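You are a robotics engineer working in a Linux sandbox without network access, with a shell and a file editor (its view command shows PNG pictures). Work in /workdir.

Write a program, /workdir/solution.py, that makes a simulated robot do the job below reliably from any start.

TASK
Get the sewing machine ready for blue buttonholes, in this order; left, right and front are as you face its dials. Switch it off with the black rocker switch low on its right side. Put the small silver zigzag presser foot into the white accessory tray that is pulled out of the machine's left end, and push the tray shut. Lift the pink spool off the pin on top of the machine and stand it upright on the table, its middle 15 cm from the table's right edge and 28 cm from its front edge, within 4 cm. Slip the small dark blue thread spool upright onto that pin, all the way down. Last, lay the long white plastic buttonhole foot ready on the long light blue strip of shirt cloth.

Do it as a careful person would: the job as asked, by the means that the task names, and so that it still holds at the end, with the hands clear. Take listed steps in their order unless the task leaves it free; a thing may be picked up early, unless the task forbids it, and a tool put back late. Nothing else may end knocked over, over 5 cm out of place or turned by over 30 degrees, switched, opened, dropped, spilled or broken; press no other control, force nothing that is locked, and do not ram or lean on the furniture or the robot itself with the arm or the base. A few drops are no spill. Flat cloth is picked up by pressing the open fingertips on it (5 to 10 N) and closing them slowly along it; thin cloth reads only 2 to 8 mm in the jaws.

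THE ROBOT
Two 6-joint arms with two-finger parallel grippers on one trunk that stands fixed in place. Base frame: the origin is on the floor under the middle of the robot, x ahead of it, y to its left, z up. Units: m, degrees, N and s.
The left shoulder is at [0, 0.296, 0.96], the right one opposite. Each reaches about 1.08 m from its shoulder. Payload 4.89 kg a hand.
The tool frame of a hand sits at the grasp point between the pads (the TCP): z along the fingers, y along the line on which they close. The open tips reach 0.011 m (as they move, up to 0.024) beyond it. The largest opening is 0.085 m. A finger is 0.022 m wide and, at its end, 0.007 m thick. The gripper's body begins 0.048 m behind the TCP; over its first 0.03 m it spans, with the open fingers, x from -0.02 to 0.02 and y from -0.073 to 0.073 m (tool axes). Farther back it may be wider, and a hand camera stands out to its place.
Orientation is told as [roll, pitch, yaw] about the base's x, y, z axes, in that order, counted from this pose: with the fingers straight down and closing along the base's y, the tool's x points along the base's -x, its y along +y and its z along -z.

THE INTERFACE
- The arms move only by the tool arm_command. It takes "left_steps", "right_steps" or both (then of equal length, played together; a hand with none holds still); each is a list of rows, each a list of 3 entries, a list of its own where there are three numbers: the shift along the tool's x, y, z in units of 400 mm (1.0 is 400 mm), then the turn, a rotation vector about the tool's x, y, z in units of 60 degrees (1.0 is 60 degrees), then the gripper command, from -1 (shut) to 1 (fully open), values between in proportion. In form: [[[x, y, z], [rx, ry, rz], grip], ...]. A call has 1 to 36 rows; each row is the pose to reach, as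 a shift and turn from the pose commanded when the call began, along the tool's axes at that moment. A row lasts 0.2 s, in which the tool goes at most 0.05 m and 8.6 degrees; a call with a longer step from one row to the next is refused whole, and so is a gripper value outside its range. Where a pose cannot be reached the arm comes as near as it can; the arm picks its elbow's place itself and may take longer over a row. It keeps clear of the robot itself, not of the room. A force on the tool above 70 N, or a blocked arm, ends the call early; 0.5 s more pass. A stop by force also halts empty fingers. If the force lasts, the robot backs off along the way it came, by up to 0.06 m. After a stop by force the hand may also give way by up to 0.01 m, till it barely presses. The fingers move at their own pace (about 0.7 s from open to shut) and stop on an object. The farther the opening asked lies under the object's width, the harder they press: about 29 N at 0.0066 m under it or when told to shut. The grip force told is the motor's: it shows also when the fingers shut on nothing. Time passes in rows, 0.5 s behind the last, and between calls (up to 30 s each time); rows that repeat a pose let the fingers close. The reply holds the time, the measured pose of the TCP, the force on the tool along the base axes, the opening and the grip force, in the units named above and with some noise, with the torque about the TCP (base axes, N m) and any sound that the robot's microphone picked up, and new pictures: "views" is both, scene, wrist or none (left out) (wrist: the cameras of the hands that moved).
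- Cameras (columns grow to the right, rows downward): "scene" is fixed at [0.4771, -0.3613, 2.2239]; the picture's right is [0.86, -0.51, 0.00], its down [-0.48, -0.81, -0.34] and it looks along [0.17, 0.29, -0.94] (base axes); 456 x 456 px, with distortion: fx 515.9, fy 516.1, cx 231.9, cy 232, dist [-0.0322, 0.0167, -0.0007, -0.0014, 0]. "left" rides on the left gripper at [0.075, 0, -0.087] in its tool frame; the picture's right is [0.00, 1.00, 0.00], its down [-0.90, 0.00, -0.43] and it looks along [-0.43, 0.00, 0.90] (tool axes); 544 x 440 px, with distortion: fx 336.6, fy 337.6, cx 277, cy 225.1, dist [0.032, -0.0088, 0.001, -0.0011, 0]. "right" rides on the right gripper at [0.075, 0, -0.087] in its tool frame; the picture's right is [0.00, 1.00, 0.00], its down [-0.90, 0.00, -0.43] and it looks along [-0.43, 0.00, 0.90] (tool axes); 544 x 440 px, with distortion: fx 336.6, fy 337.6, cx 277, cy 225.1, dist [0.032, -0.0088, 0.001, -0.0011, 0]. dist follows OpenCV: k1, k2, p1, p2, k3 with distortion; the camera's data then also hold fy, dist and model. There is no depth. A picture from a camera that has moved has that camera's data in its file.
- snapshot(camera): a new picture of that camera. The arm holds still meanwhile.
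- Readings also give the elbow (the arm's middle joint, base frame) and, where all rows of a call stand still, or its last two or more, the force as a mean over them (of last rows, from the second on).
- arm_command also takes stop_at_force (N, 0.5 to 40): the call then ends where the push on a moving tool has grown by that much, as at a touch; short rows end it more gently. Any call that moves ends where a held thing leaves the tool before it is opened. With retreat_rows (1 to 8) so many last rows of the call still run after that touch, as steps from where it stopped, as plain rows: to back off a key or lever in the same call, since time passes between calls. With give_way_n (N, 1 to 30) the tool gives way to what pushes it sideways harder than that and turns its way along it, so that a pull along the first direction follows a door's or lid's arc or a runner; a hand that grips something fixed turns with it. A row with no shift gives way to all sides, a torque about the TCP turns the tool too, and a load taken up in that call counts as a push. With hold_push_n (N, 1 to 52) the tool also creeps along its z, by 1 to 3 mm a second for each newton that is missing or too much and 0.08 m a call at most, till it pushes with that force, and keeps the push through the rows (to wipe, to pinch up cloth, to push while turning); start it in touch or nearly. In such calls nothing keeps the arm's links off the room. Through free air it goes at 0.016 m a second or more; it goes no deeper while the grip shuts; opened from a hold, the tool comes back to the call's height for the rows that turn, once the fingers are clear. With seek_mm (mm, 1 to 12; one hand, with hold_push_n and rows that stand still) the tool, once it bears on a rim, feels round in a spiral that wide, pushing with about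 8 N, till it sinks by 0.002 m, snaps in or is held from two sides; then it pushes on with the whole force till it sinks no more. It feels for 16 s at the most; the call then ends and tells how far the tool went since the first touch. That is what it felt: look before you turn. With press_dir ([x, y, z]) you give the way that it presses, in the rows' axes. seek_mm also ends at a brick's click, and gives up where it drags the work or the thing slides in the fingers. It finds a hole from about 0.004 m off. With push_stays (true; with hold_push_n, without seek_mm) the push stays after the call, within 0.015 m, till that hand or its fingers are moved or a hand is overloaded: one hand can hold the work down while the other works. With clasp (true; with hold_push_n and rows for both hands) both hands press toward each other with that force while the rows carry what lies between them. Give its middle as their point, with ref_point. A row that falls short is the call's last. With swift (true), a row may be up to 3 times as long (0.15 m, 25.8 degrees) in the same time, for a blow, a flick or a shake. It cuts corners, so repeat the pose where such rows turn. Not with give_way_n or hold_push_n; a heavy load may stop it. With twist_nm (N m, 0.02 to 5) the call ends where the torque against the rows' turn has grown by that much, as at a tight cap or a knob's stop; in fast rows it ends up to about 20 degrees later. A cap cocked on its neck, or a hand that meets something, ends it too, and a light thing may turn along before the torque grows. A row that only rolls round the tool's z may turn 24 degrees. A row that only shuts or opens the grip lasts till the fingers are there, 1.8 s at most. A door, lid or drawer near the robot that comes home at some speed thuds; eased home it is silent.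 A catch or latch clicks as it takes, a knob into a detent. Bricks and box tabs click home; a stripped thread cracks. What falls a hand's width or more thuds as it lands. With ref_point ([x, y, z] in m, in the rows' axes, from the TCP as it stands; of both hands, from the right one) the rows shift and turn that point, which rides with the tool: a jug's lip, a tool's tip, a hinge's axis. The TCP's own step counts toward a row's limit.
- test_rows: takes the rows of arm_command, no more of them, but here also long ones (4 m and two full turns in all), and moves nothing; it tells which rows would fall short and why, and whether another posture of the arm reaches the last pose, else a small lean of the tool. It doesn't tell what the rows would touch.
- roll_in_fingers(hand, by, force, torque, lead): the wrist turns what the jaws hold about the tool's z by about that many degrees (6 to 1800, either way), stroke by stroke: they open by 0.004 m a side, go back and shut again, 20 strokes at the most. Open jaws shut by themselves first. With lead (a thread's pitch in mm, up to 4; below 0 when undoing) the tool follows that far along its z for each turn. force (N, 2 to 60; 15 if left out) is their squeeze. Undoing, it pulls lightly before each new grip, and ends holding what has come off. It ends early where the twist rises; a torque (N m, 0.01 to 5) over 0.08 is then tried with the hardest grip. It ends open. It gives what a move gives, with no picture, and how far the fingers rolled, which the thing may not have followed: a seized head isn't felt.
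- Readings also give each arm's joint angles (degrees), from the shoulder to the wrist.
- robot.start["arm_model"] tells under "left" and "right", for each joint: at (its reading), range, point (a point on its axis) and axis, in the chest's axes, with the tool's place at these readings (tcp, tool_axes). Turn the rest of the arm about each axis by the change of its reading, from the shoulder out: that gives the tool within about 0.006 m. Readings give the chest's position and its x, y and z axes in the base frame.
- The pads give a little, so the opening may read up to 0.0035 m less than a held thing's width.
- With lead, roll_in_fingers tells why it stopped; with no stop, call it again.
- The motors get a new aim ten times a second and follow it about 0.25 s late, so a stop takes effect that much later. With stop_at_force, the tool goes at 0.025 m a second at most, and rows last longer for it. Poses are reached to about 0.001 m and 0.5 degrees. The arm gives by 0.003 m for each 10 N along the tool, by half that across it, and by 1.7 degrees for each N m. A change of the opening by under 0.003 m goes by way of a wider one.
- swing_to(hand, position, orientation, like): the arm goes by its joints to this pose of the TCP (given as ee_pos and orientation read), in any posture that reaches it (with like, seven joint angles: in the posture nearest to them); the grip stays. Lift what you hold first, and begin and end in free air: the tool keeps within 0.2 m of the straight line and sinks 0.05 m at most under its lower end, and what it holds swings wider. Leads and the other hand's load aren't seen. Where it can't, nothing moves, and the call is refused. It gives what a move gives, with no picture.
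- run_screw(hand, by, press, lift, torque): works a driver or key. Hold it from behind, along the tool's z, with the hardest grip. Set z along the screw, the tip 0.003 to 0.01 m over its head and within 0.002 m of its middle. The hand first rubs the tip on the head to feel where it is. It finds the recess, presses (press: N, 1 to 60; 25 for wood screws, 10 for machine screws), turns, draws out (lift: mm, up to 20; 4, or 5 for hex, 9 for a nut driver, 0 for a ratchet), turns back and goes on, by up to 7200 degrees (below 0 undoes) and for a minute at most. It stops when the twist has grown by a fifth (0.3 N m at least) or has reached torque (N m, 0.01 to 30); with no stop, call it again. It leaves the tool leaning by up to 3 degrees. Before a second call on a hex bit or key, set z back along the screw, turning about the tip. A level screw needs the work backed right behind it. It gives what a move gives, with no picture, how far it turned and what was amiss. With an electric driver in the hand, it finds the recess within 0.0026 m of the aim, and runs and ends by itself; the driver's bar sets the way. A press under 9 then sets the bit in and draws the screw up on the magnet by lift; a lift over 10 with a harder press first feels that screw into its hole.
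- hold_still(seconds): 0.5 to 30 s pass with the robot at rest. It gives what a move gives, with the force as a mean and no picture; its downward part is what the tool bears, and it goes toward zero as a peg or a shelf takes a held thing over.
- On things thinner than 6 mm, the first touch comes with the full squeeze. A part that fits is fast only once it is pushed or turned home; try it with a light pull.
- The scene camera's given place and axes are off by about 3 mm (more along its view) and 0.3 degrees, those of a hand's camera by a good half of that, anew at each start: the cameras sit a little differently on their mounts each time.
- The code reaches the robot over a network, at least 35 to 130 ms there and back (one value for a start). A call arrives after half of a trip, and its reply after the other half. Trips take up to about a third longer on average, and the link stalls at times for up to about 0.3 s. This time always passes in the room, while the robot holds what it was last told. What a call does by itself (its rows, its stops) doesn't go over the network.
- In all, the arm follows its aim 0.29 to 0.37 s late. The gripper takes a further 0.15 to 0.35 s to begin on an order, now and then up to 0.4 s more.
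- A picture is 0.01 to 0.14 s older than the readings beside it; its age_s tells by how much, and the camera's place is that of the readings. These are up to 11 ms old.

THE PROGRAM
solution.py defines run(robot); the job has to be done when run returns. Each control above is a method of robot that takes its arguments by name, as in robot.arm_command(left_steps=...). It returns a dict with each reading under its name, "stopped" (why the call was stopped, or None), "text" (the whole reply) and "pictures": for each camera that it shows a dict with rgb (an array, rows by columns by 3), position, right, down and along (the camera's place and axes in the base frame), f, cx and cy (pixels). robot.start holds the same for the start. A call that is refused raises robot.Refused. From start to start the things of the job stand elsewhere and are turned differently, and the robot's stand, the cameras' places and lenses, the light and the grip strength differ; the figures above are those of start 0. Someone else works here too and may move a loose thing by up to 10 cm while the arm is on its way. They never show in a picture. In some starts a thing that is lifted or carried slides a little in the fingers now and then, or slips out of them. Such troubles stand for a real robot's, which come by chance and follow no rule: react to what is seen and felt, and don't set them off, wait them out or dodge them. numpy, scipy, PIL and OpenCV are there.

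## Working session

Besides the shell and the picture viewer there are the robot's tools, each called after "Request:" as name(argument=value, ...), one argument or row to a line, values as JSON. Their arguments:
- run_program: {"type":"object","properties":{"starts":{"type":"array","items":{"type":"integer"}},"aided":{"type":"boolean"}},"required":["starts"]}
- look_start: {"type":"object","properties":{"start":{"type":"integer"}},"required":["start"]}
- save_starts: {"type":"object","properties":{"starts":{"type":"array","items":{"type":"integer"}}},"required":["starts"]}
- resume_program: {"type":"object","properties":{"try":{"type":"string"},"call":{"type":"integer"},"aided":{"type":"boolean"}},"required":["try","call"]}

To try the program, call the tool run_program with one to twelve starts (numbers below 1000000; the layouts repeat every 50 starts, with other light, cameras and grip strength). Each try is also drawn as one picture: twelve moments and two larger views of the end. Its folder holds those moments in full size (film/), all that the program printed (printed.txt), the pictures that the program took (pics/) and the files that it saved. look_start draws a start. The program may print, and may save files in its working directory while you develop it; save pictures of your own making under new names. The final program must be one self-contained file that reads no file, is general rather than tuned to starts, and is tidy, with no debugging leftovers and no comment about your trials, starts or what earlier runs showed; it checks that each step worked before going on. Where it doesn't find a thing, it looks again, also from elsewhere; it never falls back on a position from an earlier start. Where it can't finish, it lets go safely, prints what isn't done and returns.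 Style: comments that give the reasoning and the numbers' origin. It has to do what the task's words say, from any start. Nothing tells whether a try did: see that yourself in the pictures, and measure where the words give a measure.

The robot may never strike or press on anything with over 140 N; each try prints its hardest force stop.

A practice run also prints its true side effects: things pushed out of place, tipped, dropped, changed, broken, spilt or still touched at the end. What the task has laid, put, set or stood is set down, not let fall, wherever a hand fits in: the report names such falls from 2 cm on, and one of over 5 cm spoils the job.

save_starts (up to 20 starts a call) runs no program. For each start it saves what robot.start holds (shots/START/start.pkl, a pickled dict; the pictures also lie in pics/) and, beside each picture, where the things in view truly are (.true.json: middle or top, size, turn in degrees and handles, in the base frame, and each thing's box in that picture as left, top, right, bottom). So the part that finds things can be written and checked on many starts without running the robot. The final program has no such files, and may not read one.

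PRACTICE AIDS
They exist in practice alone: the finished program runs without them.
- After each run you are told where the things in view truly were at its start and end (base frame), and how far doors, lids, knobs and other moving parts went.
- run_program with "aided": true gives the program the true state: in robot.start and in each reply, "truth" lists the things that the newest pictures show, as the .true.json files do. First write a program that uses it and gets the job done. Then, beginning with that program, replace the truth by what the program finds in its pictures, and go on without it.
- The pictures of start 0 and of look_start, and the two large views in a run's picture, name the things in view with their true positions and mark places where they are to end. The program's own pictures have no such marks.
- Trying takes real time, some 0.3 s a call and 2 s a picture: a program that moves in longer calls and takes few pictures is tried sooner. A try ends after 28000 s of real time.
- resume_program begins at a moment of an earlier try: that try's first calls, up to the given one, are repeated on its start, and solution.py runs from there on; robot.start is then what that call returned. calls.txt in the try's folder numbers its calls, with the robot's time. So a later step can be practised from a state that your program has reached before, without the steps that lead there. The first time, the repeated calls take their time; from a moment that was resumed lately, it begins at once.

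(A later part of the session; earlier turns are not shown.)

```bash
cd /workdir && ls && wc -l src/*.py && cat src/00_head.py src/10_picture.py
```

```text
aided.py
calib.pkl
calib_test.py
dev.py
e1.py
e2.py
e3.py
geo.py
kin.py
learn.py
mk.sh
mont.py
pics
reach.py
runlog.py
runs
sets.py
setup.py
short.sh
shots
solution.py
spy.py
src
start0
t1.py
t2.py
t3.py
t4.py
t5.py
t6.py
t7.py
tab.py
truth.py
v
  110 src/00_head.py
  150 src/10_picture.py
  119 src/20_arm.py
   81 src/25_room.py
  228 src/30_hand.py
  132 src/40_machine.py
  164 src/45_things.py
  984 total
"""Get the sewing machine ready for blue buttonholes.

Lengths are in metres and angles in degrees. Sizes of the machine and of its parts were measured
on them; where anything stands is found anew in the pictures.
"""
import itertools
import math
from collections import namedtuple

import cv2
import numpy as np
from scipy.ndimage import gaussian_filter1d, map_coordinates
from scipy.optimize import least_squares
from scipy.spatial.transform import Rotation


class Trouble(Exception):
    """A step cannot be carried out or did not work."""


# ---------------------------------------------------------------------------------------------
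# Geometry
# ---------------------------------------------------------------------------------------------

UP = np.array([0.0, 0.0, 1.0])
FINGERS_DOWN = np.diag([-1.0, 1.0, -1.0])   # the tool's axes at orientation [0, 0, 0]


def vec(*values):
    return np.array(values, float)


def unit(v):
    return v / np.linalg.norm(v, axis=-1, keepdims=True)


def heading(azimuth):
    """The level unit vector at this angle from the base's x."""
    return vec(math.cos(math.radians(azimuth)), math.sin(math.radians(azimuth)), 0)


def azimuth_of(v):
    return math.degrees(math.atan2(v[1], v[0]))


def turn(axis, angle):
    """The rotation matrix about the axis 'x', 'y' or 'z'."""
    c, s = math.cos(math.radians(angle)), math.sin(math.radians(angle))
    return np.array({"x": [[1, 0, 0], [0, c, -s], [0, s, c]],
                     "y": [[c, 0, s], [0, 1, 0], [-s, 0, c]],
                     "z": [[c, -s, 0], [s, c, 0], [0, 0, 1]]}[axis], float)


def spin(rotation_vector):
    return Rotation.from_rotvec(rotation_vector, degrees=True).as_matrix()


def rotation_vector(matrix):
    return Rotation.from_matrix(matrix).as_rotvec(degrees=True)


def tool_axes(tilt, azimuth, roll=0):
    """Fingers lifted by `tilt` from straight down toward `azimuth`. They close along a level
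    line, with the camera below them at roll 0 and above them at roll 180."""
    return turn("z", azimuth) @ turn("y", -tilt) @ FINGERS_DOWN @ turn("z", roll)


class Pose(namedtuple("Pose", "p R")):
    """A frame: its origin, and its axes as the columns of R."""

    def __call__(self, local):
        return np.asarray(local, float) @ self.R.T + self.p

    def local(self, points):
        return (np.asarray(points, float) - self.p) @ self.R

    def shifted(self, shift):
        return Pose(self.p + shift, self.R)

    def raised(self, height):
        return self.shifted(height * UP)

    def backed(self, distance):
        return self.shifted(-distance * self.R[:, 2])

    def __matmul__(self, inner):
        return Pose(self(inner.p), self.R @ inner.R)

    def inverse(self):
        return Pose(-self.p @ self.R, self.R.T)

    @property
    def yaw(self):
        return azimuth_of(self.R[:, 0])


def level_pose(x, y, z, yaw):
    return Pose(vec(x, y, z), turn("z", yaw))


def grid(xs, ys, z=0.0):
    """Points at one height, indexed by x and y."""
    return np.stack(np.broadcast_arrays(np.asarray(xs, float)[:, None], np.asarray(ys, float), z), axis=-1)


def putting(tool_point, place, axes):
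    """The tool pose with these axes that brings a point riding with the tool to `place`."""
    return Pose(place - axes @ tool_point, axes)


# ---------------------------------------------------------------------------------------------
# Pictures, and fitting the outline of a known thing to them
# ---------------------------------------------------------------------------------------------

class Picture:
    """A picture with its camera's pose (x right, y down, z along the view)."""

    def __init__(self, data, mount_error=None):
        self.rgb = np.asarray(data["rgb"], np.float32)
        axes = np.column_stack([data["right"], data["down"], data["along"]])
        self.camera = Pose(np.array(data["position"], float), Rotation.from_matrix(axes).as_matrix())
        self.mount_error = mount_error or Pose(np.zeros(3), np.eye(3))
        self.camera = self.camera @ self.mount_error
        self.focal = vec(data["f"], data.get("fy", data["f"]))
        self.centre = vec(data["cx"], data["cy"])
        self.distortion = np.array(data.get("dist", np.zeros(5)), float)
        self.size = vec(*self.rgb.shape[1::-1])
        self.grey = self.rgb.mean(axis=2)
        self.shade = np.sqrt(self.grey)   # the grain is about even in this, and dark edges count more
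        self.free = np.ones(self.grey.shape, np.uint8)   # 0 where the own hand is in the way

    def pixels(self, points, camera=None):
        """Where points of the base frame show."""
        seen = (camera or self.camera).local(points)
        depth = np.maximum(seen[..., 2], 1e-3)
        # The distortion's polynomial folds back far outside the picture, hence the clipping.
        x, y = np.clip(seen[..., 0] / depth, -1.5, 1.5), np.clip(seen[..., 1] / depth, -1.5, 1.5)
        k1, k2, p1, p2, k3 = self.distortion
        r2 = x * x + y * y
        radial = 1 + r2 * (k1 + r2 * (k2 + r2 * k3))
        bent = np.stack([x * radial + 2 * p1 * x * y + p2 * (r2 + 2 * x * x),
                         y * radial + 2 * p2 * x * y + p1 * (r2 + 2 * y * y)], axis=-1)
        return bent * self.focal + self.centre

    def rays(self, pixels):
        pixels = np.asarray(pixels, float)
        flat = cv2.undistortPoints(((pixels - self.centre) / self.focal).reshape(-1, 1, 2),
                                   np.eye(3), self.distortion).reshape(pixels.shape)
        return np.concatenate([flat, np.ones_like(flat[..., :1])], axis=-1) @ self.camera.R.T

    def on_plane(self, pixels, point, normal=UP):
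        """Where the pixels' rays meet the plane through `point`."""
        rays = self.rays(pixels)
        return self.camera.p + rays * ((point - self.camera.p) @ normal / (rays @ normal))[..., None]

    def hide(self, points, camera=None):
        """Mark the hull of these points as not showing what lies behind them."""
        cv2.fillConvexPoly(self.free, cv2.convexHull(np.int32(self.pixels(points, camera)).reshape(-1, 2)), 0)

    def shows(self, points, camera=None):
        return nearest(self.free, self.pixels(points, camera)) > 0

    def ratio(self, a, b):
        """The logarithm of the ratio of two colour channels (0 red, 1 green, 2 blue). It does not
        change with the brightness, and a colour cast only shifts it."""
        smooth = cv2.GaussianBlur(self.rgb, (0, 0), 0.8) + 6   # the 6 quiets the grain in black
        return np.log(smooth[..., a] / smooth[..., b])

    def purple(self):
        """The panel reads about 0.5 in red and 0.1 in blue over green; wood is as red but lacks the
        blue, and the machine's white stays under 0.2 in both."""
        red, blue = self.ratio(0, 1), self.ratio(2, 1)
        return (red + blue > 0.3) & (red > 0.15) & (blue > -0.12)


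def nearest(channel, pixels):
    """The channel's values at these pixels; 0 outside the picture."""
    column, row = np.rint(pixels[..., 0]).astype(int), np.rint(pixels[..., 1]).astype(int)
    inside = (column >= 0) & (column < channel.shape[1]) & (row >= 0) & (row < channel.shape[0])
    return channel[row * inside, column * inside] * inside


def sample(channel, pixels):
    return map_coordinates(channel, [pixels[..., 1], pixels[..., 0]], order=1, mode="nearest")


def edge(a, b, bright, count):
    """Samples of the straight edge from a to b. Each is three points: one on the edge, one just
    farther along it and one just beside it, in the direction `bright`."""
    a, b = np.array(a, float), np.array(b, float)
    at = a + np.linspace(0, 1, count)[:, None] * (b - a)
    return np.stack([at, at + 1e-4 * unit(b - a), at + 1e-4 * unit(np.array(bright, float))], axis=1)


def rim(radius, z, angles, bright_inside=True):
    """Samples of a level circle round the z axis, in the form that `edge` gives."""
    angles = np.radians(angles)
    out = np.stack([np.cos(angles), np.sin(angles), np.zeros_like(angles)], axis=1)
    at = radius * out + z * UP
    return np.stack([at, at + 1e-4 * np.cross(UP, out), at + (-1e-4 if bright_inside else 1e-4) * out], axis=1)


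def directions(samples):
    """The places of projected edge samples, and unit vectors along them and to their bright side."""
    at = samples[:, 0]
    along = unit(samples[:, 1] - at + 1e-12)
    normal = along[:, ::-1] * [1, -1]
    return at, along, normal * np.sign(np.sum(normal * (samples[:, 2] - at), axis=1))[:, None]


def step_across(channel, samples, width):
    """How much brighter it is `width` pixels to the bright side of each sample than to the other."""
    at, _, normal = directions(samples)
    return sample(channel, at + width * normal) - sample(channel, at - width * normal)


def find_edges(channel, samples, reach, contrast):
    """Search `reach` pixels to both sides of each projected sample for the steepest rise toward
    its bright side. Gives the places, the normals and which samples showed a rise of `contrast`."""
    at, along, normal = directions(samples)
    offsets = np.arange(-reach - 2, reach + 2.1, 0.5)
    line = at[:, None] + offsets[:, None] * normal[:, None]
    profile = np.mean([sample(channel, line + k * along[:, None]) for k in (-1, 0, 1)], axis=0)
    # With this smoothing a sharp step of height h gives a slope of about h / 4 a sample.
    rise = 4 * gaussian_filter1d(profile, 1.3, axis=1, order=1)[:, 3:-3]
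    rows, peak = np.arange(len(at)), np.argmax(rise[:, 1:-1], axis=1) + 1
    before, top, after = rise[rows, peak - 1], rise[rows, peak], rise[rows, peak + 1]
    shift = 0.5 * (before - after) / np.minimum(before - 2 * top + after, -1e-9)
    place = at + (offsets[peak + 3] + 0.5 * np.clip(shift, -1, 1))[:, None] * normal
    inside = np.all((place >= 2) & (place <= vec(*channel.shape[::-1]) - 3), axis=1)
    return place, normal, inside & (top >= np.maximum(before, after)) & (top > contrast)


Fit = namedtuple("Fit", "values support")


def fit_outline(views, start, spread, reaches, tolerance=1.0):
    """Move an outline till it lies on the pictures' edges.

    views:   (channel, contrast, function from the parameters to projected edge samples)
    spread:  how far each parameter is expected to be off; it holds those that the edges don't fix
    reaches: search widths in pixels, coarse to fine
    Gives the parameters and the share of the samples that end within `tolerance` of an edge."""
    start, spread = np.array(start, float), np.array(spread, float)
    steps = np.zeros(len(start))
    for reach in reaches:
        found = [find_edges(channel, outline(start + steps * spread), reach, contrast)
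                 for channel, contrast, outline in views]

        def misses(trial):
            return np.concatenate([np.sum((outline(start + trial * spread)[:, 0] - place) * normal, axis=1)[seen]
                                   for (_, _, outline), (place, normal, seen) in zip(views, found)])

        # Cauchy's loss lets edges of other things, which some samples catch, count for little.
        steps = least_squares(lambda trial: np.r_[misses(trial), 0.3 * trial], steps,
                              loss="cauchy", f_scale=max(0.4, reach / 5), max_nfev=30).x
    total = sum(len(seen) for _, _, seen in found)
    return Fit(start + steps * spread, np.sum(np.abs(misses(steps)) < tolerance) / total)
```

```bash
cd /workdir && cat src/20_arm.py src/25_room.py
```

```text
# ---------------------------------------------------------------------------------------------
# The arms: reach, and clearance from the room
# ---------------------------------------------------------------------------------------------

WIDEST = 0.085
FINGER_HALF_WIDTH = 0.011
FINGER_THICKNESS = 0.0075
MIRROR = np.diag([1.0, -1.0, 1.0])


def tip_length(opening):
    """How far the fingertips reach beyond the TCP. They swing on links of 57.5 mm, which gives
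    the 11 mm (open) and 24 mm (shut) of the robot's data."""
    return math.sqrt(0.0575 ** 2 - (opening / 2 - 0.0057) ** 2) - 0.033


def gripper_balls(opening):
    """Balls (x, y, z, radius; tool frame) that cover the hand: first the pads, then the rest."""
    tip, half = tip_length(opening), opening / 2
    pads = [(x, side * (half + 0.004), tip - back, 0.004)
            for side in (-1, 1) for x in (-0.007, 0.007) for back in (0.004, 0.016, 0.03)]
    rest = [(0, 0, -0.11, 0.04), (-0.04, 0, -0.115, 0.022), (0.08, 0, -0.095, 0.026), (0.055, 0, -0.12, 0.015)]
    for side in (-1, 1):
        rest += [(0, side * 0.058, -0.072, 0.016), (0, side * 0.018, -0.085, 0.028)]
        for x in (-1, 1):
            rest += [(x * 0.013, side * (half + 0.0075), tip - 0.0445, 0.0065),
                     (x * 0.013, side * (half / 2 + 0.01), tip / 2 - 0.06, 0.0065),
                     (x * 0.008, side * (half + 0.0255), tip - 0.051, 0.0065)]
    return np.array(pads), np.array(rest)


class Arm:
    """Closed-form kinematics of one arm, with the elbow up and the wrist as at the start.

    The lengths come from robot.start["arm_model"]. The left arm is the right one's mirror image."""

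    def __init__(self, start, side):
        model = start["arm_model"][side]
        joints = [0, 1, 3, 4, 5, 6]   # the third of the seven readings is not a joint
        self.mirror = MIRROR if side == "left" else np.eye(3)
        points = (np.array(model["point"])[joints] + start["chest position"]) @ self.mirror
        tcp = (np.array(model["tcp"]) + start["chest position"]) @ self.mirror
        across = heading(model["at"][0] + 90)
        self.shoulder = points[0]
        self.limits = np.array(model["range"], float)[joints]

        def in_plane(v):
            return np.linalg.norm(v - (v @ across) * across)

        self.upper, self.fore = in_plane(points[2] - points[1]), in_plane(points[3] - points[2])
        self.offset = (points[4] - points[0]) @ across
        tool_z = np.array(model["tool_axes"][2]) @ self.mirror
        self.hand = (tcp - points[4]) @ tool_z
        self.link = np.linalg.norm(tcp - self.hand * tool_z - points[4])

    def joints(self, pose, spare=0.006):
        """The joint angles for a pose, or None. `spare` of the stretch is kept, as the model is
        good to 6 mm only."""
        axes = self.mirror @ pose.R @ self.mirror
        tool_x, tool_z = axes[:, 0], axes[:, 2]
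        wrist = pose.p @ self.mirror - self.hand * tool_z - self.shoulder
        far = math.hypot(wrist[0], wrist[1])
        if far < self.offset + 0.1:
            return None
        pan = azimuth_of(wrist) - math.degrees(math.asin(self.offset / far))
        out, across = heading(pan), heading(pan + 90)
        z_out, z_across, z_up = tool_z @ out, tool_z @ across, tool_z[2]
        level = math.hypot(z_out, z_up)
        if level < 0.26:   # within 15 degrees of the wrist's dead point
            return None
        link_out, link_up = -z_up / level, z_out / level
        a, b = wrist @ out - self.link * link_out, wrist[2] - self.link * link_up
        stretch = math.hypot(a, b)
        if not 0.2 < stretch < self.upper + self.fore - spare:
            return None
        elbow = math.acos((stretch ** 2 - self.upper ** 2 - self.fore ** 2) / (2 * self.upper * self.fore))
        lift = math.atan2(a, b) - math.atan2(self.fore * math.sin(elbow), self.upper + self.fore * math.cos(elbow))
        back = -(link_out * out + link_up * UP)
        roll = math.atan2(-(back @ axes[:, 1]), back @ tool_x)
        angles = np.degrees([math.radians(pan), lift, elbow, lift + elbow + math.atan2(link_up, link_out),
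                             math.acos(z_across), roll])
        within = (angles > self.limits[:, 0] + 2) & (angles < self.limits[:, 1] - 2)
        return angles if within.all() else None

    def chain(self, angles):
        """The tool's pose and balls (x, y, z, radius) along the links, for these joint angles."""
        pan, lift, elbow, pitch, bend, roll = angles
        out, across = heading(pan), heading(pan + 90)

        def leaning(angle):
            return math.sin(math.radians(angle)) * out + math.cos(math.radians(angle)) * UP

        at_elbow = self.shoulder + self.upper * leaning(lift)
        at_pitch = at_elbow + self.fore * leaning(lift + elbow)
        link = leaning(lift + elbow - pitch + 90)
        at_bend = at_pitch + self.offset * across
        at_roll = at_bend + self.link * link
        tool_z = math.cos(math.radians(bend)) * across + math.sin(math.radians(bend)) * leaning(lift + elbow - pitch + 180)
        tool_x = -math.cos(math.radians(roll)) * link - math.sin(math.radians(roll)) * np.cross(tool_z, link)
        axes = np.column_stack([tool_x, np.cross(tool_z, tool_x), tool_z])
        inner = self.offset * across
        tubes = [(self.shoulder + inner, at_elbow + inner, 0.065, 5), (at_elbow, at_pitch, 0.05, 6),
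                 (at_pitch - 0.02 * across, at_bend, 0.045, 4), (at_bend - 0.02 * link, at_roll, 0.045, 4),
                 (at_roll - 0.02 * tool_z, at_roll + 0.1 * tool_z, 0.042, 4)]
        balls = np.vstack([np.c_[np.linspace(a, b, n) @ self.mirror, np.full(n, r)] for a, b, r, n in tubes])
        return Pose((at_roll + self.hand * tool_z) @ self.mirror, self.mirror @ axes @ self.mirror), balls


def box_gaps(balls, boxes, frame):
    """The gap of each ball to each box (rows of x, y and z limits in `frame`)."""
    centres = frame.local(balls[:, :3])[:, None]
    outside = np.maximum(boxes[:, 0::2] - centres, centres - boxes[:, 1::2])
    return np.linalg.norm(np.maximum(outside, 0), axis=2) + np.minimum(outside.max(axis=2), 0) - balls[:, 3:]


def ball_gaps(balls, others):
    return np.linalg.norm(balls[:, None, :3] - others[:, :3], axis=2) - balls[:, 3:] - others[:, 3]


# ---------------------------------------------------------------------------------------------
# The workplace
# ---------------------------------------------------------------------------------------------
# The machine's frame has its origin on the floor under the spool pin, x toward the machine's back
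# and y to its left. The table's frame lies on the floor under its front right corner, with the
# same directions. So z is the height above the floor in both.

TABLE_Z = 0.76
PIN_SEAT_Z, PIN_TIP_Z, PIN_RADIUS = 1.054, 1.114, 0.0025
SWITCH_OFF = vec(-0.046, -0.0765, 0.8115)   # the middle of the rocker's lower half, marked O
TRAY_TRAVEL = 0.1
TRAY_TOP_Z, BIN_FLOOR_Z = 0.845, 0.782
TRAY_END_Y = 0.385                          # the end face, pulled out
BIN_X, BIN_Y = (-0.062, -0.02), (0.241, 0.335)

SPOOL_RADIUS, SPOOL_HEIGHT, THREAD_RADIUS = 0.0145, 0.054, 0.0135
FLANGE, HOLE_RADIUS = 0.002, 0.0038

MACHINE_BOXES = np.array([
    [-0.085, 0.03, -0.072, 0.222, 0.915, 1.052],        # head
    [-0.085, 0.03, -0.072, 0.205, TABLE_Z, 0.915],      # pillar, needle and presser bar
    [-0.105, -0.08, -0.055, 0.16, 0.855, 1.035],        # dials
    [-0.089, -0.08, 0.16, 0.215, 0.93, 0.99],           # keys
    [-0.097, 0.03, -0.072, 0.222, TABLE_Z, 0.845],      # bed
    [-0.097, 0.025, 0.2, 0.29, TABLE_Z, 0.78],          # base plate
    [-0.063, 0.023, 0.2, 0.236, TABLE_Z, TRAY_TOP_Z],   # free arm
    [-0.065, 0.02, -0.1, -0.07, 0.955, 1.04],           # hand wheel
    [-0.052, -0.036, -0.04, -0.015, 1.05, 1.075],       # bobbin winder
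    [-0.012, 0.06, -0.16, -0.07, 0.4, 0.826],           # leads
    [0.28, 1.0, -2.0, 2.0, 0.0, 3.0],                   # back wall
    [-2.0, 1.0, -2.0, -0.78, 0.0, 3.0],                 # side wall
    [0.03, 0.3, 0.29, 1.5, 1.3, 1.4],                   # shelf
    [0.15, 0.3, 0.42, 0.62, 0.9, 1.3],                  # lamp
    [0.11, 0.3, 0.24, 1.5, TABLE_Z, 0.9],               # thread rack and jars
    [-0.25, 0.3, 0.58, 1.5, TABLE_Z, 0.8],              # other sewing things
])
TRAY_BOXES = np.array([                                 # pulled out
    [-0.092, -0.0625, 0.221, 0.385, TABLE_Z, TRAY_TOP_Z],   # front cover
    [-0.092, 0.018, 0.335, 0.389, TABLE_Z, TRAY_TOP_Z],     # end cap with its grip
    [-0.02, -0.016, 0.236, 0.34, TABLE_Z, 0.806],           # the bin's back wall
])
PIN_BOX = np.array([[-0.015, 0.015, -0.015, 0.015, PIN_SEAT_Z, PIN_TIP_Z]])
TABLE_BOX = np.array([[-0.56, 0.28, -0.08, 1.6, 0.65, TABLE_Z]])
ROBOT_BOXES = np.array([[-0.15, 0.17, -0.56, 0.56, 0.0, 0.8], [-0.15, 0.02, -0.05, 0.05, 0.8, 2.0]])   # plate, mast
BASE = level_pose(0, 0, 0, 0)


class Room:
    """What the arms have to keep clear of."""

    def __init__(self):
        self.machine = None   # the frames, once they are found
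        self.table = None
        self.tray_out = TRAY_TRAVEL
        self.things = {}      # balls (x, y, z, radius) round the loose things, by name

    def boxes(self, ignore=()):
        tray = TRAY_BOXES + (self.tray_out - TRAY_TRAVEL) * vec(0, 0, 1, 1, 0, 0)
        return np.vstack([MACHINE_BOXES] + [box for name, box in (("tray", tray), ("pin", PIN_BOX)) if name not in ignore])

    def gap(self, pads, rest, ignore=()):
        """The least gap between the balls and the room. The pads may come down to the table."""
        if self.machine is None:
            return 1.0
        balls = np.vstack([pads, rest])
        gaps = [box_gaps(balls, self.boxes(ignore), self.machine).min(), box_gaps(rest, TABLE_BOX, self.machine).min()]
        gaps += [ball_gaps(balls, thing).min() for name, thing in self.things.items() if name not in ignore]
        return min(gaps)

    def in_sight(self, eye, points):
        """Which of the points the machine does not hide from `eye`."""
        eye = self.machine.local(eye)
        rays = self.machine.local(points) - eye
        rays[rays == 0] = 1e-9
        clear = np.ones(points.shape[:-1], bool)
        for box in self.boxes():
            low, high = (box[0::2] - eye) / rays, (box[1::2] - eye) / rays
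            clear &= np.minimum(low, high).max(axis=-1).clip(min=0) > np.maximum(low, high).min(axis=-1).clip(max=1)
        return clear
```

```bash
cd /workdir && cat src/30_hand.py
```

```text
# ---------------------------------------------------------------------------------------------
# Moving a hand
# ---------------------------------------------------------------------------------------------

MAX_ROWS = 36
ROW_SHIFT, ROW_TURN = 0.04, 7.0   # a little under the 0.05 m and 8.6 degrees that a row may have
FEEL_SHIFT = 0.0015               # a stop acts 0.3 s late: rows this short overshoot by about 2 mm
TRAVEL_GAP = 0.025
CRUISE_Z = TABLE_Z + SPOOL_HEIGHT + 0.006   # nothing loose on the table is taller

# The hand camera in the tool's frame, as the robot's data give it.
CAMERA_MOUNT = Pose(vec(0.075, 0, -0.0875), turn("y", -25.55) @ turn("z", 90))


class Lost(Trouble):
    """What the hand held has left it."""


def between(a, b, share):
    return Pose(a.p + share * (b.p - a.p), spin(share * rotation_vector(b.R @ a.R.T)) @ a.R)


def eased(length):
    """Shares of a way that is `length` full rows long, with a gentle start and end."""
    count = math.ceil(length) + (2 if length > 1.5 else 1)
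    speed = np.minimum(np.minimum(np.arange(count) + 0.7, np.arange(count)[::-1] + 0.7), 2.0)
    return np.cumsum(speed) / speed.sum()


def hide_fingers(picture, opening):
    """Each finger shows as its pad and, below that in the picture, its links."""
    tip, half = tip_length(opening), opening / 2
    pad = [(x, half + y, tip + z) for x in (-0.012, 0.012)
           for y, z in ((-0.0005, 0.0005), (0.007, 0.0005), (-0.0005, -0.039), (0.012, -0.025), (0.018, -0.039))]
    links = [(x, half + y, tip + z) for x in (-0.015, 0.02)
             for y, z in ((0.001, -0.039), (0.031, -0.044), (0.05, -0.075), (0, -0.075))]
    for part, side in itertools.product((pad, links), (np.eye(3), MIRROR)):
        picture.hide(part @ side, CAMERA_MOUNT @ picture.mount_error)


class Hand:
    def __init__(self, robot, side, room):
        self.robot, self.side, self.room = robot, side, room
        self.arm = Arm(robot.start, side)
        self.other = None
        self.grip = 1.0
        self.load = np.zeros((0, 4))   # balls round what it holds, in the tool's frame
        self.mount_error = None
        self.read(robot.start)

    def read(self, reply):
        turned = Rotation.from_euler("xyz", reply[self.side + "_orientation"], degrees=True)
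        self.pose = Pose(np.array(reply[self.side + "_ee_pos"], float), turned.as_matrix() @ FINGERS_DOWN)
        self.angles = np.delete(np.array(reply[self.side + "_joint angles"], float), 2)
        self.opening = reply[self.side + "_opening"]
        self.force = np.array(reply[self.side + "_contact_force"], float)
        self.reply = reply

    @property
    def holding(self):
        return len(self.load) > 0

    # ----- what is free -----

    def balls(self, angles, opening):
        """The balls of the pads (with the load), of the rest of the hand and of the links."""
        pose, links = self.arm.chain(angles)
        pads, rest = gripper_balls(opening)
        pads = np.vstack([pads, self.load])
        return np.c_[pose(pads[:, :3]), pads[:, 3]], np.c_[pose(rest[:, :3]), rest[:, 3]], links

    def gap_at(self, angles, opening=None, ignore=(), cruising=False):
        pads, rest, links = self.balls(angles, self.opening if opening is None else opening)
        balls = np.vstack([pads, rest, links])
        # The upper arm (the links' first five balls) is always near the robot's own plate.
        gaps = [self.room.gap(pads, np.vstack([rest, links]), ignore),
                box_gaps(np.vstack([pads, rest, links[5:]]), ROBOT_BOXES, BASE).min(),
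                ball_gaps(np.vstack([pads, rest]), links[:10]).min()]
        if "other arm" not in ignore:
            gaps.append(ball_gaps(balls, np.vstack(self.other.balls(self.other.angles, WIDEST))).min() - 0.02)
        if cruising:
            gaps.append(np.min(balls[:, 2] - balls[:, 3]) - CRUISE_Z + TRAVEL_GAP)
        return min(gaps)

    def gap(self, poses, opening=None, ignore=()):
        """The least gap over these poses; -1 if one is out of reach."""
        joints = [self.arm.joints(pose) for pose in poses]
        if any(j is None for j in joints) or np.abs(np.diff(joints, axis=0)).max(initial=0) > 90:
            return -1.0
        return min(self.gap_at(j, opening, ignore) for j in joints)

    def effort(self, pose):
        """How far the joints have to turn to get there."""
        return np.abs((self.arm.joints(pose) - self.angles) * [2, 2, 1.5, 1, 1, 0.5]).sum()

    # ----- moves -----

    def play(self, poses, **options):
        """Go through the poses, one a row. Gives why the robot stopped early, or None."""
        for first in range(0, len(poses), MAX_ROWS):
            rows = [[(self.pose.local(pose.p) / 0.4).tolist(),
                     (rotation_vector(self.pose.R.T @ pose.R) / 60).tolist(), self.grip]
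                    for pose in poses[first:first + MAX_ROWS]]
            self.read(self.robot.arm_command(**{self.side + "_steps": rows}, **options))
            self.check_load()
            if self.reply["stopped"]:
                return self.reply["stopped"]
        return None

    def check_load(self):
        if self.holding and self.opening < 0.002:
            self.load = np.zeros((0, 4))
            raise Lost("it slipped out of the fingers")

    def free_move(self, poses):
        stopped = self.play(poses)
        if stopped:
            raise Trouble(f"the {self.side} arm was stopped: {stopped}")
        if np.linalg.norm(self.pose.p - poses[-1].p) > 0.01:
            raise Trouble(f"the {self.side} arm fell short")

    def line(self, target, row_shift=ROW_SHIFT):
        """Go straight to a pose through free air."""
        length = max(np.linalg.norm(target.p - self.pose.p) / row_shift,
                     np.linalg.norm(rotation_vector(target.R @ self.pose.R.T)) / ROW_TURN)
        self.free_move([between(self.pose, target, share) for share in eased(length)])

    def settle(self, target, within=0.0004):
        """A move ends up to 1 mm off; short further moves take most of that out."""
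        for _ in range(3):
            if np.linalg.norm(target.p - self.pose.p) < within:
                break
            self.line(target)

    def feel(self, target, force, row_shift=FEEL_SHIFT):
        """Go slowly toward a pose. Tells whether a touch of this force ended the move."""
        count = max(2, math.ceil(np.linalg.norm(target.p - self.pose.p) / row_shift))
        poses = [between(self.pose, target, (k + 1) / count) for k in range(count)]
        return self.play(poses, stop_at_force=force) is not None

    def open_to(self, opening):
        self.grip = float(np.clip(2 * opening / WIDEST - 1, -1, 1))
        self.play([self.pose])

    def route(self, goal):
        """Joint angles from here to `goal` between which straight joint moves are free."""
        here = self.arm.joints(self.pose, spare=0)
        here = self.angles if here is None else here
        there = self.arm.joints(goal)
        if there is None:
            raise Trouble(f"the {self.side} arm cannot reach there")
        ends = [self.gap_at(j, cruising=True) for j in (here, there)]

        def free(a, b):
            for j in np.linspace(a, b, math.ceil(np.abs(b - a).max() / 2.5) + 2):
                # Close to a tight end the way can only be as wide as it is there.
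                need = min([TRAVEL_GAP] + [gap - 0.003 + 0.0005 * np.abs(j - end).max()
                                           for gap, end in zip(ends, (here, there))])
                if self.gap_at(j, cruising=True) < need:
                    return False
            return True

        def lifted(pose, other):
            """Stations over a pose: straight up, drawn toward the robot, or level with the other end."""
            home = unit((self.arm.shoulder @ self.arm.mirror - pose.p) * [1, 1, 0])
            shifts = [up * UP + back * home for back in (0, 0.1, 0.2) for up in (0, 0.05, 0.12, 0.22) if up or back]
            shifts += [(other.p[2] - pose.p[2] + up) * UP for up in (0, 0.05) if other.p[2] > pose.p[2]]
            return [j for j in (self.arm.joints(pose.shifted(s)) for s in shifts) if j is not None]

        outs = [here] + [j for j in lifted(self.pose, goal) if free(here, j)]
        ins = [there] + [j for j in lifted(goal, self.pose) if free(j, there)]
        ways = sorted((np.array([here, a, b, there]) for a in outs for b in ins),
                      key=lambda way: np.linalg.norm(np.diff(way, axis=0), axis=1).sum())
        for way in ways:
            if free(way[1], way[2]):
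                return way
        raise Trouble(f"no free way for the {self.side} arm")

    def travel(self, goal):
        """Go to a pose by a free way. It is laid out in joint angles, so that no joint meets its limit."""
        way = self.route(goal)
        fine = np.vstack([np.linspace(a, b, math.ceil(np.abs(b - a).max()) + 1, endpoint=False)
                          for a, b in zip(way, way[1:])] + [way[-1]])
        poses = [self.arm.chain(j)[0] for j in fine]
        rows = np.cumsum([0] + [max(np.linalg.norm(b.p - a.p) / ROW_SHIFT, np.abs(step).max() / 9,
                                    np.linalg.norm(rotation_vector(b.R @ a.R.T)) / ROW_TURN, 1e-9)
                                for a, b, step in zip(poses, poses[1:], np.diff(fine, axis=0))])
        at = eased(rows[-1]) * rows[-1]
        self.free_move([self.arm.chain(j)[0] for j in np.column_stack([np.interp(at, rows, c) for c in fine.T])])

    def park(self):
        """Wait high up, in front of the own shoulder and turned a little outward."""
        for pan in (-20, -8, 5):
            angles = vec(pan, -20, 95, 75, 90, pan)
            if self.gap_at(angles, ignore=("other arm",)) > 0.05:
                break
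        if np.abs(angles - self.angles).max() > 3:
            self.travel(self.arm.chain(angles)[0])

    # ----- the camera -----

    def picture(self):
        picture = Picture(self.robot.snapshot(camera=self.side)["pictures"][self.side], self.mount_error)
        hide_fingers(picture, self.opening)
        return picture

    def viewpoints(self, target, distance, toward=UP, slack=30):
        """Free poses that show `target` above the fingers in the picture, seen from about the
        direction `toward`; the best come first."""
        options = []
        for tilt, azimuth, roll, off in itertools.product(range(-20, 81, 10), range(-90, 91, 30), (0, 180), (14, 22)):
            axes = tool_axes(tilt, azimuth, roll)
            sight = turn("y", -off)[:, 2]
            error = math.degrees(math.acos(np.clip(-axes @ sight @ toward, -1, 1)))
            pose = putting(CAMERA_MOUNT.p + distance * sight, target, axes)
            if error < slack and self.arm.joints(pose, spare=0.015) is not None:
                options.append((15 * error + self.effort(pose), len(options), pose))
        return (pose for _, _, pose in sorted(options)
                if self.gap_at(self.arm.joints(pose), cruising=True) > TRAVEL_GAP)

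    def look(self, target, distance, toward=UP, slack=30):
        pose = next(self.viewpoints(target, distance, toward, slack), None)
        if pose is None:
            raise Trouble(f"the {self.side} hand finds no place to look from")
        self.travel(pose)
        return self.picture()
```

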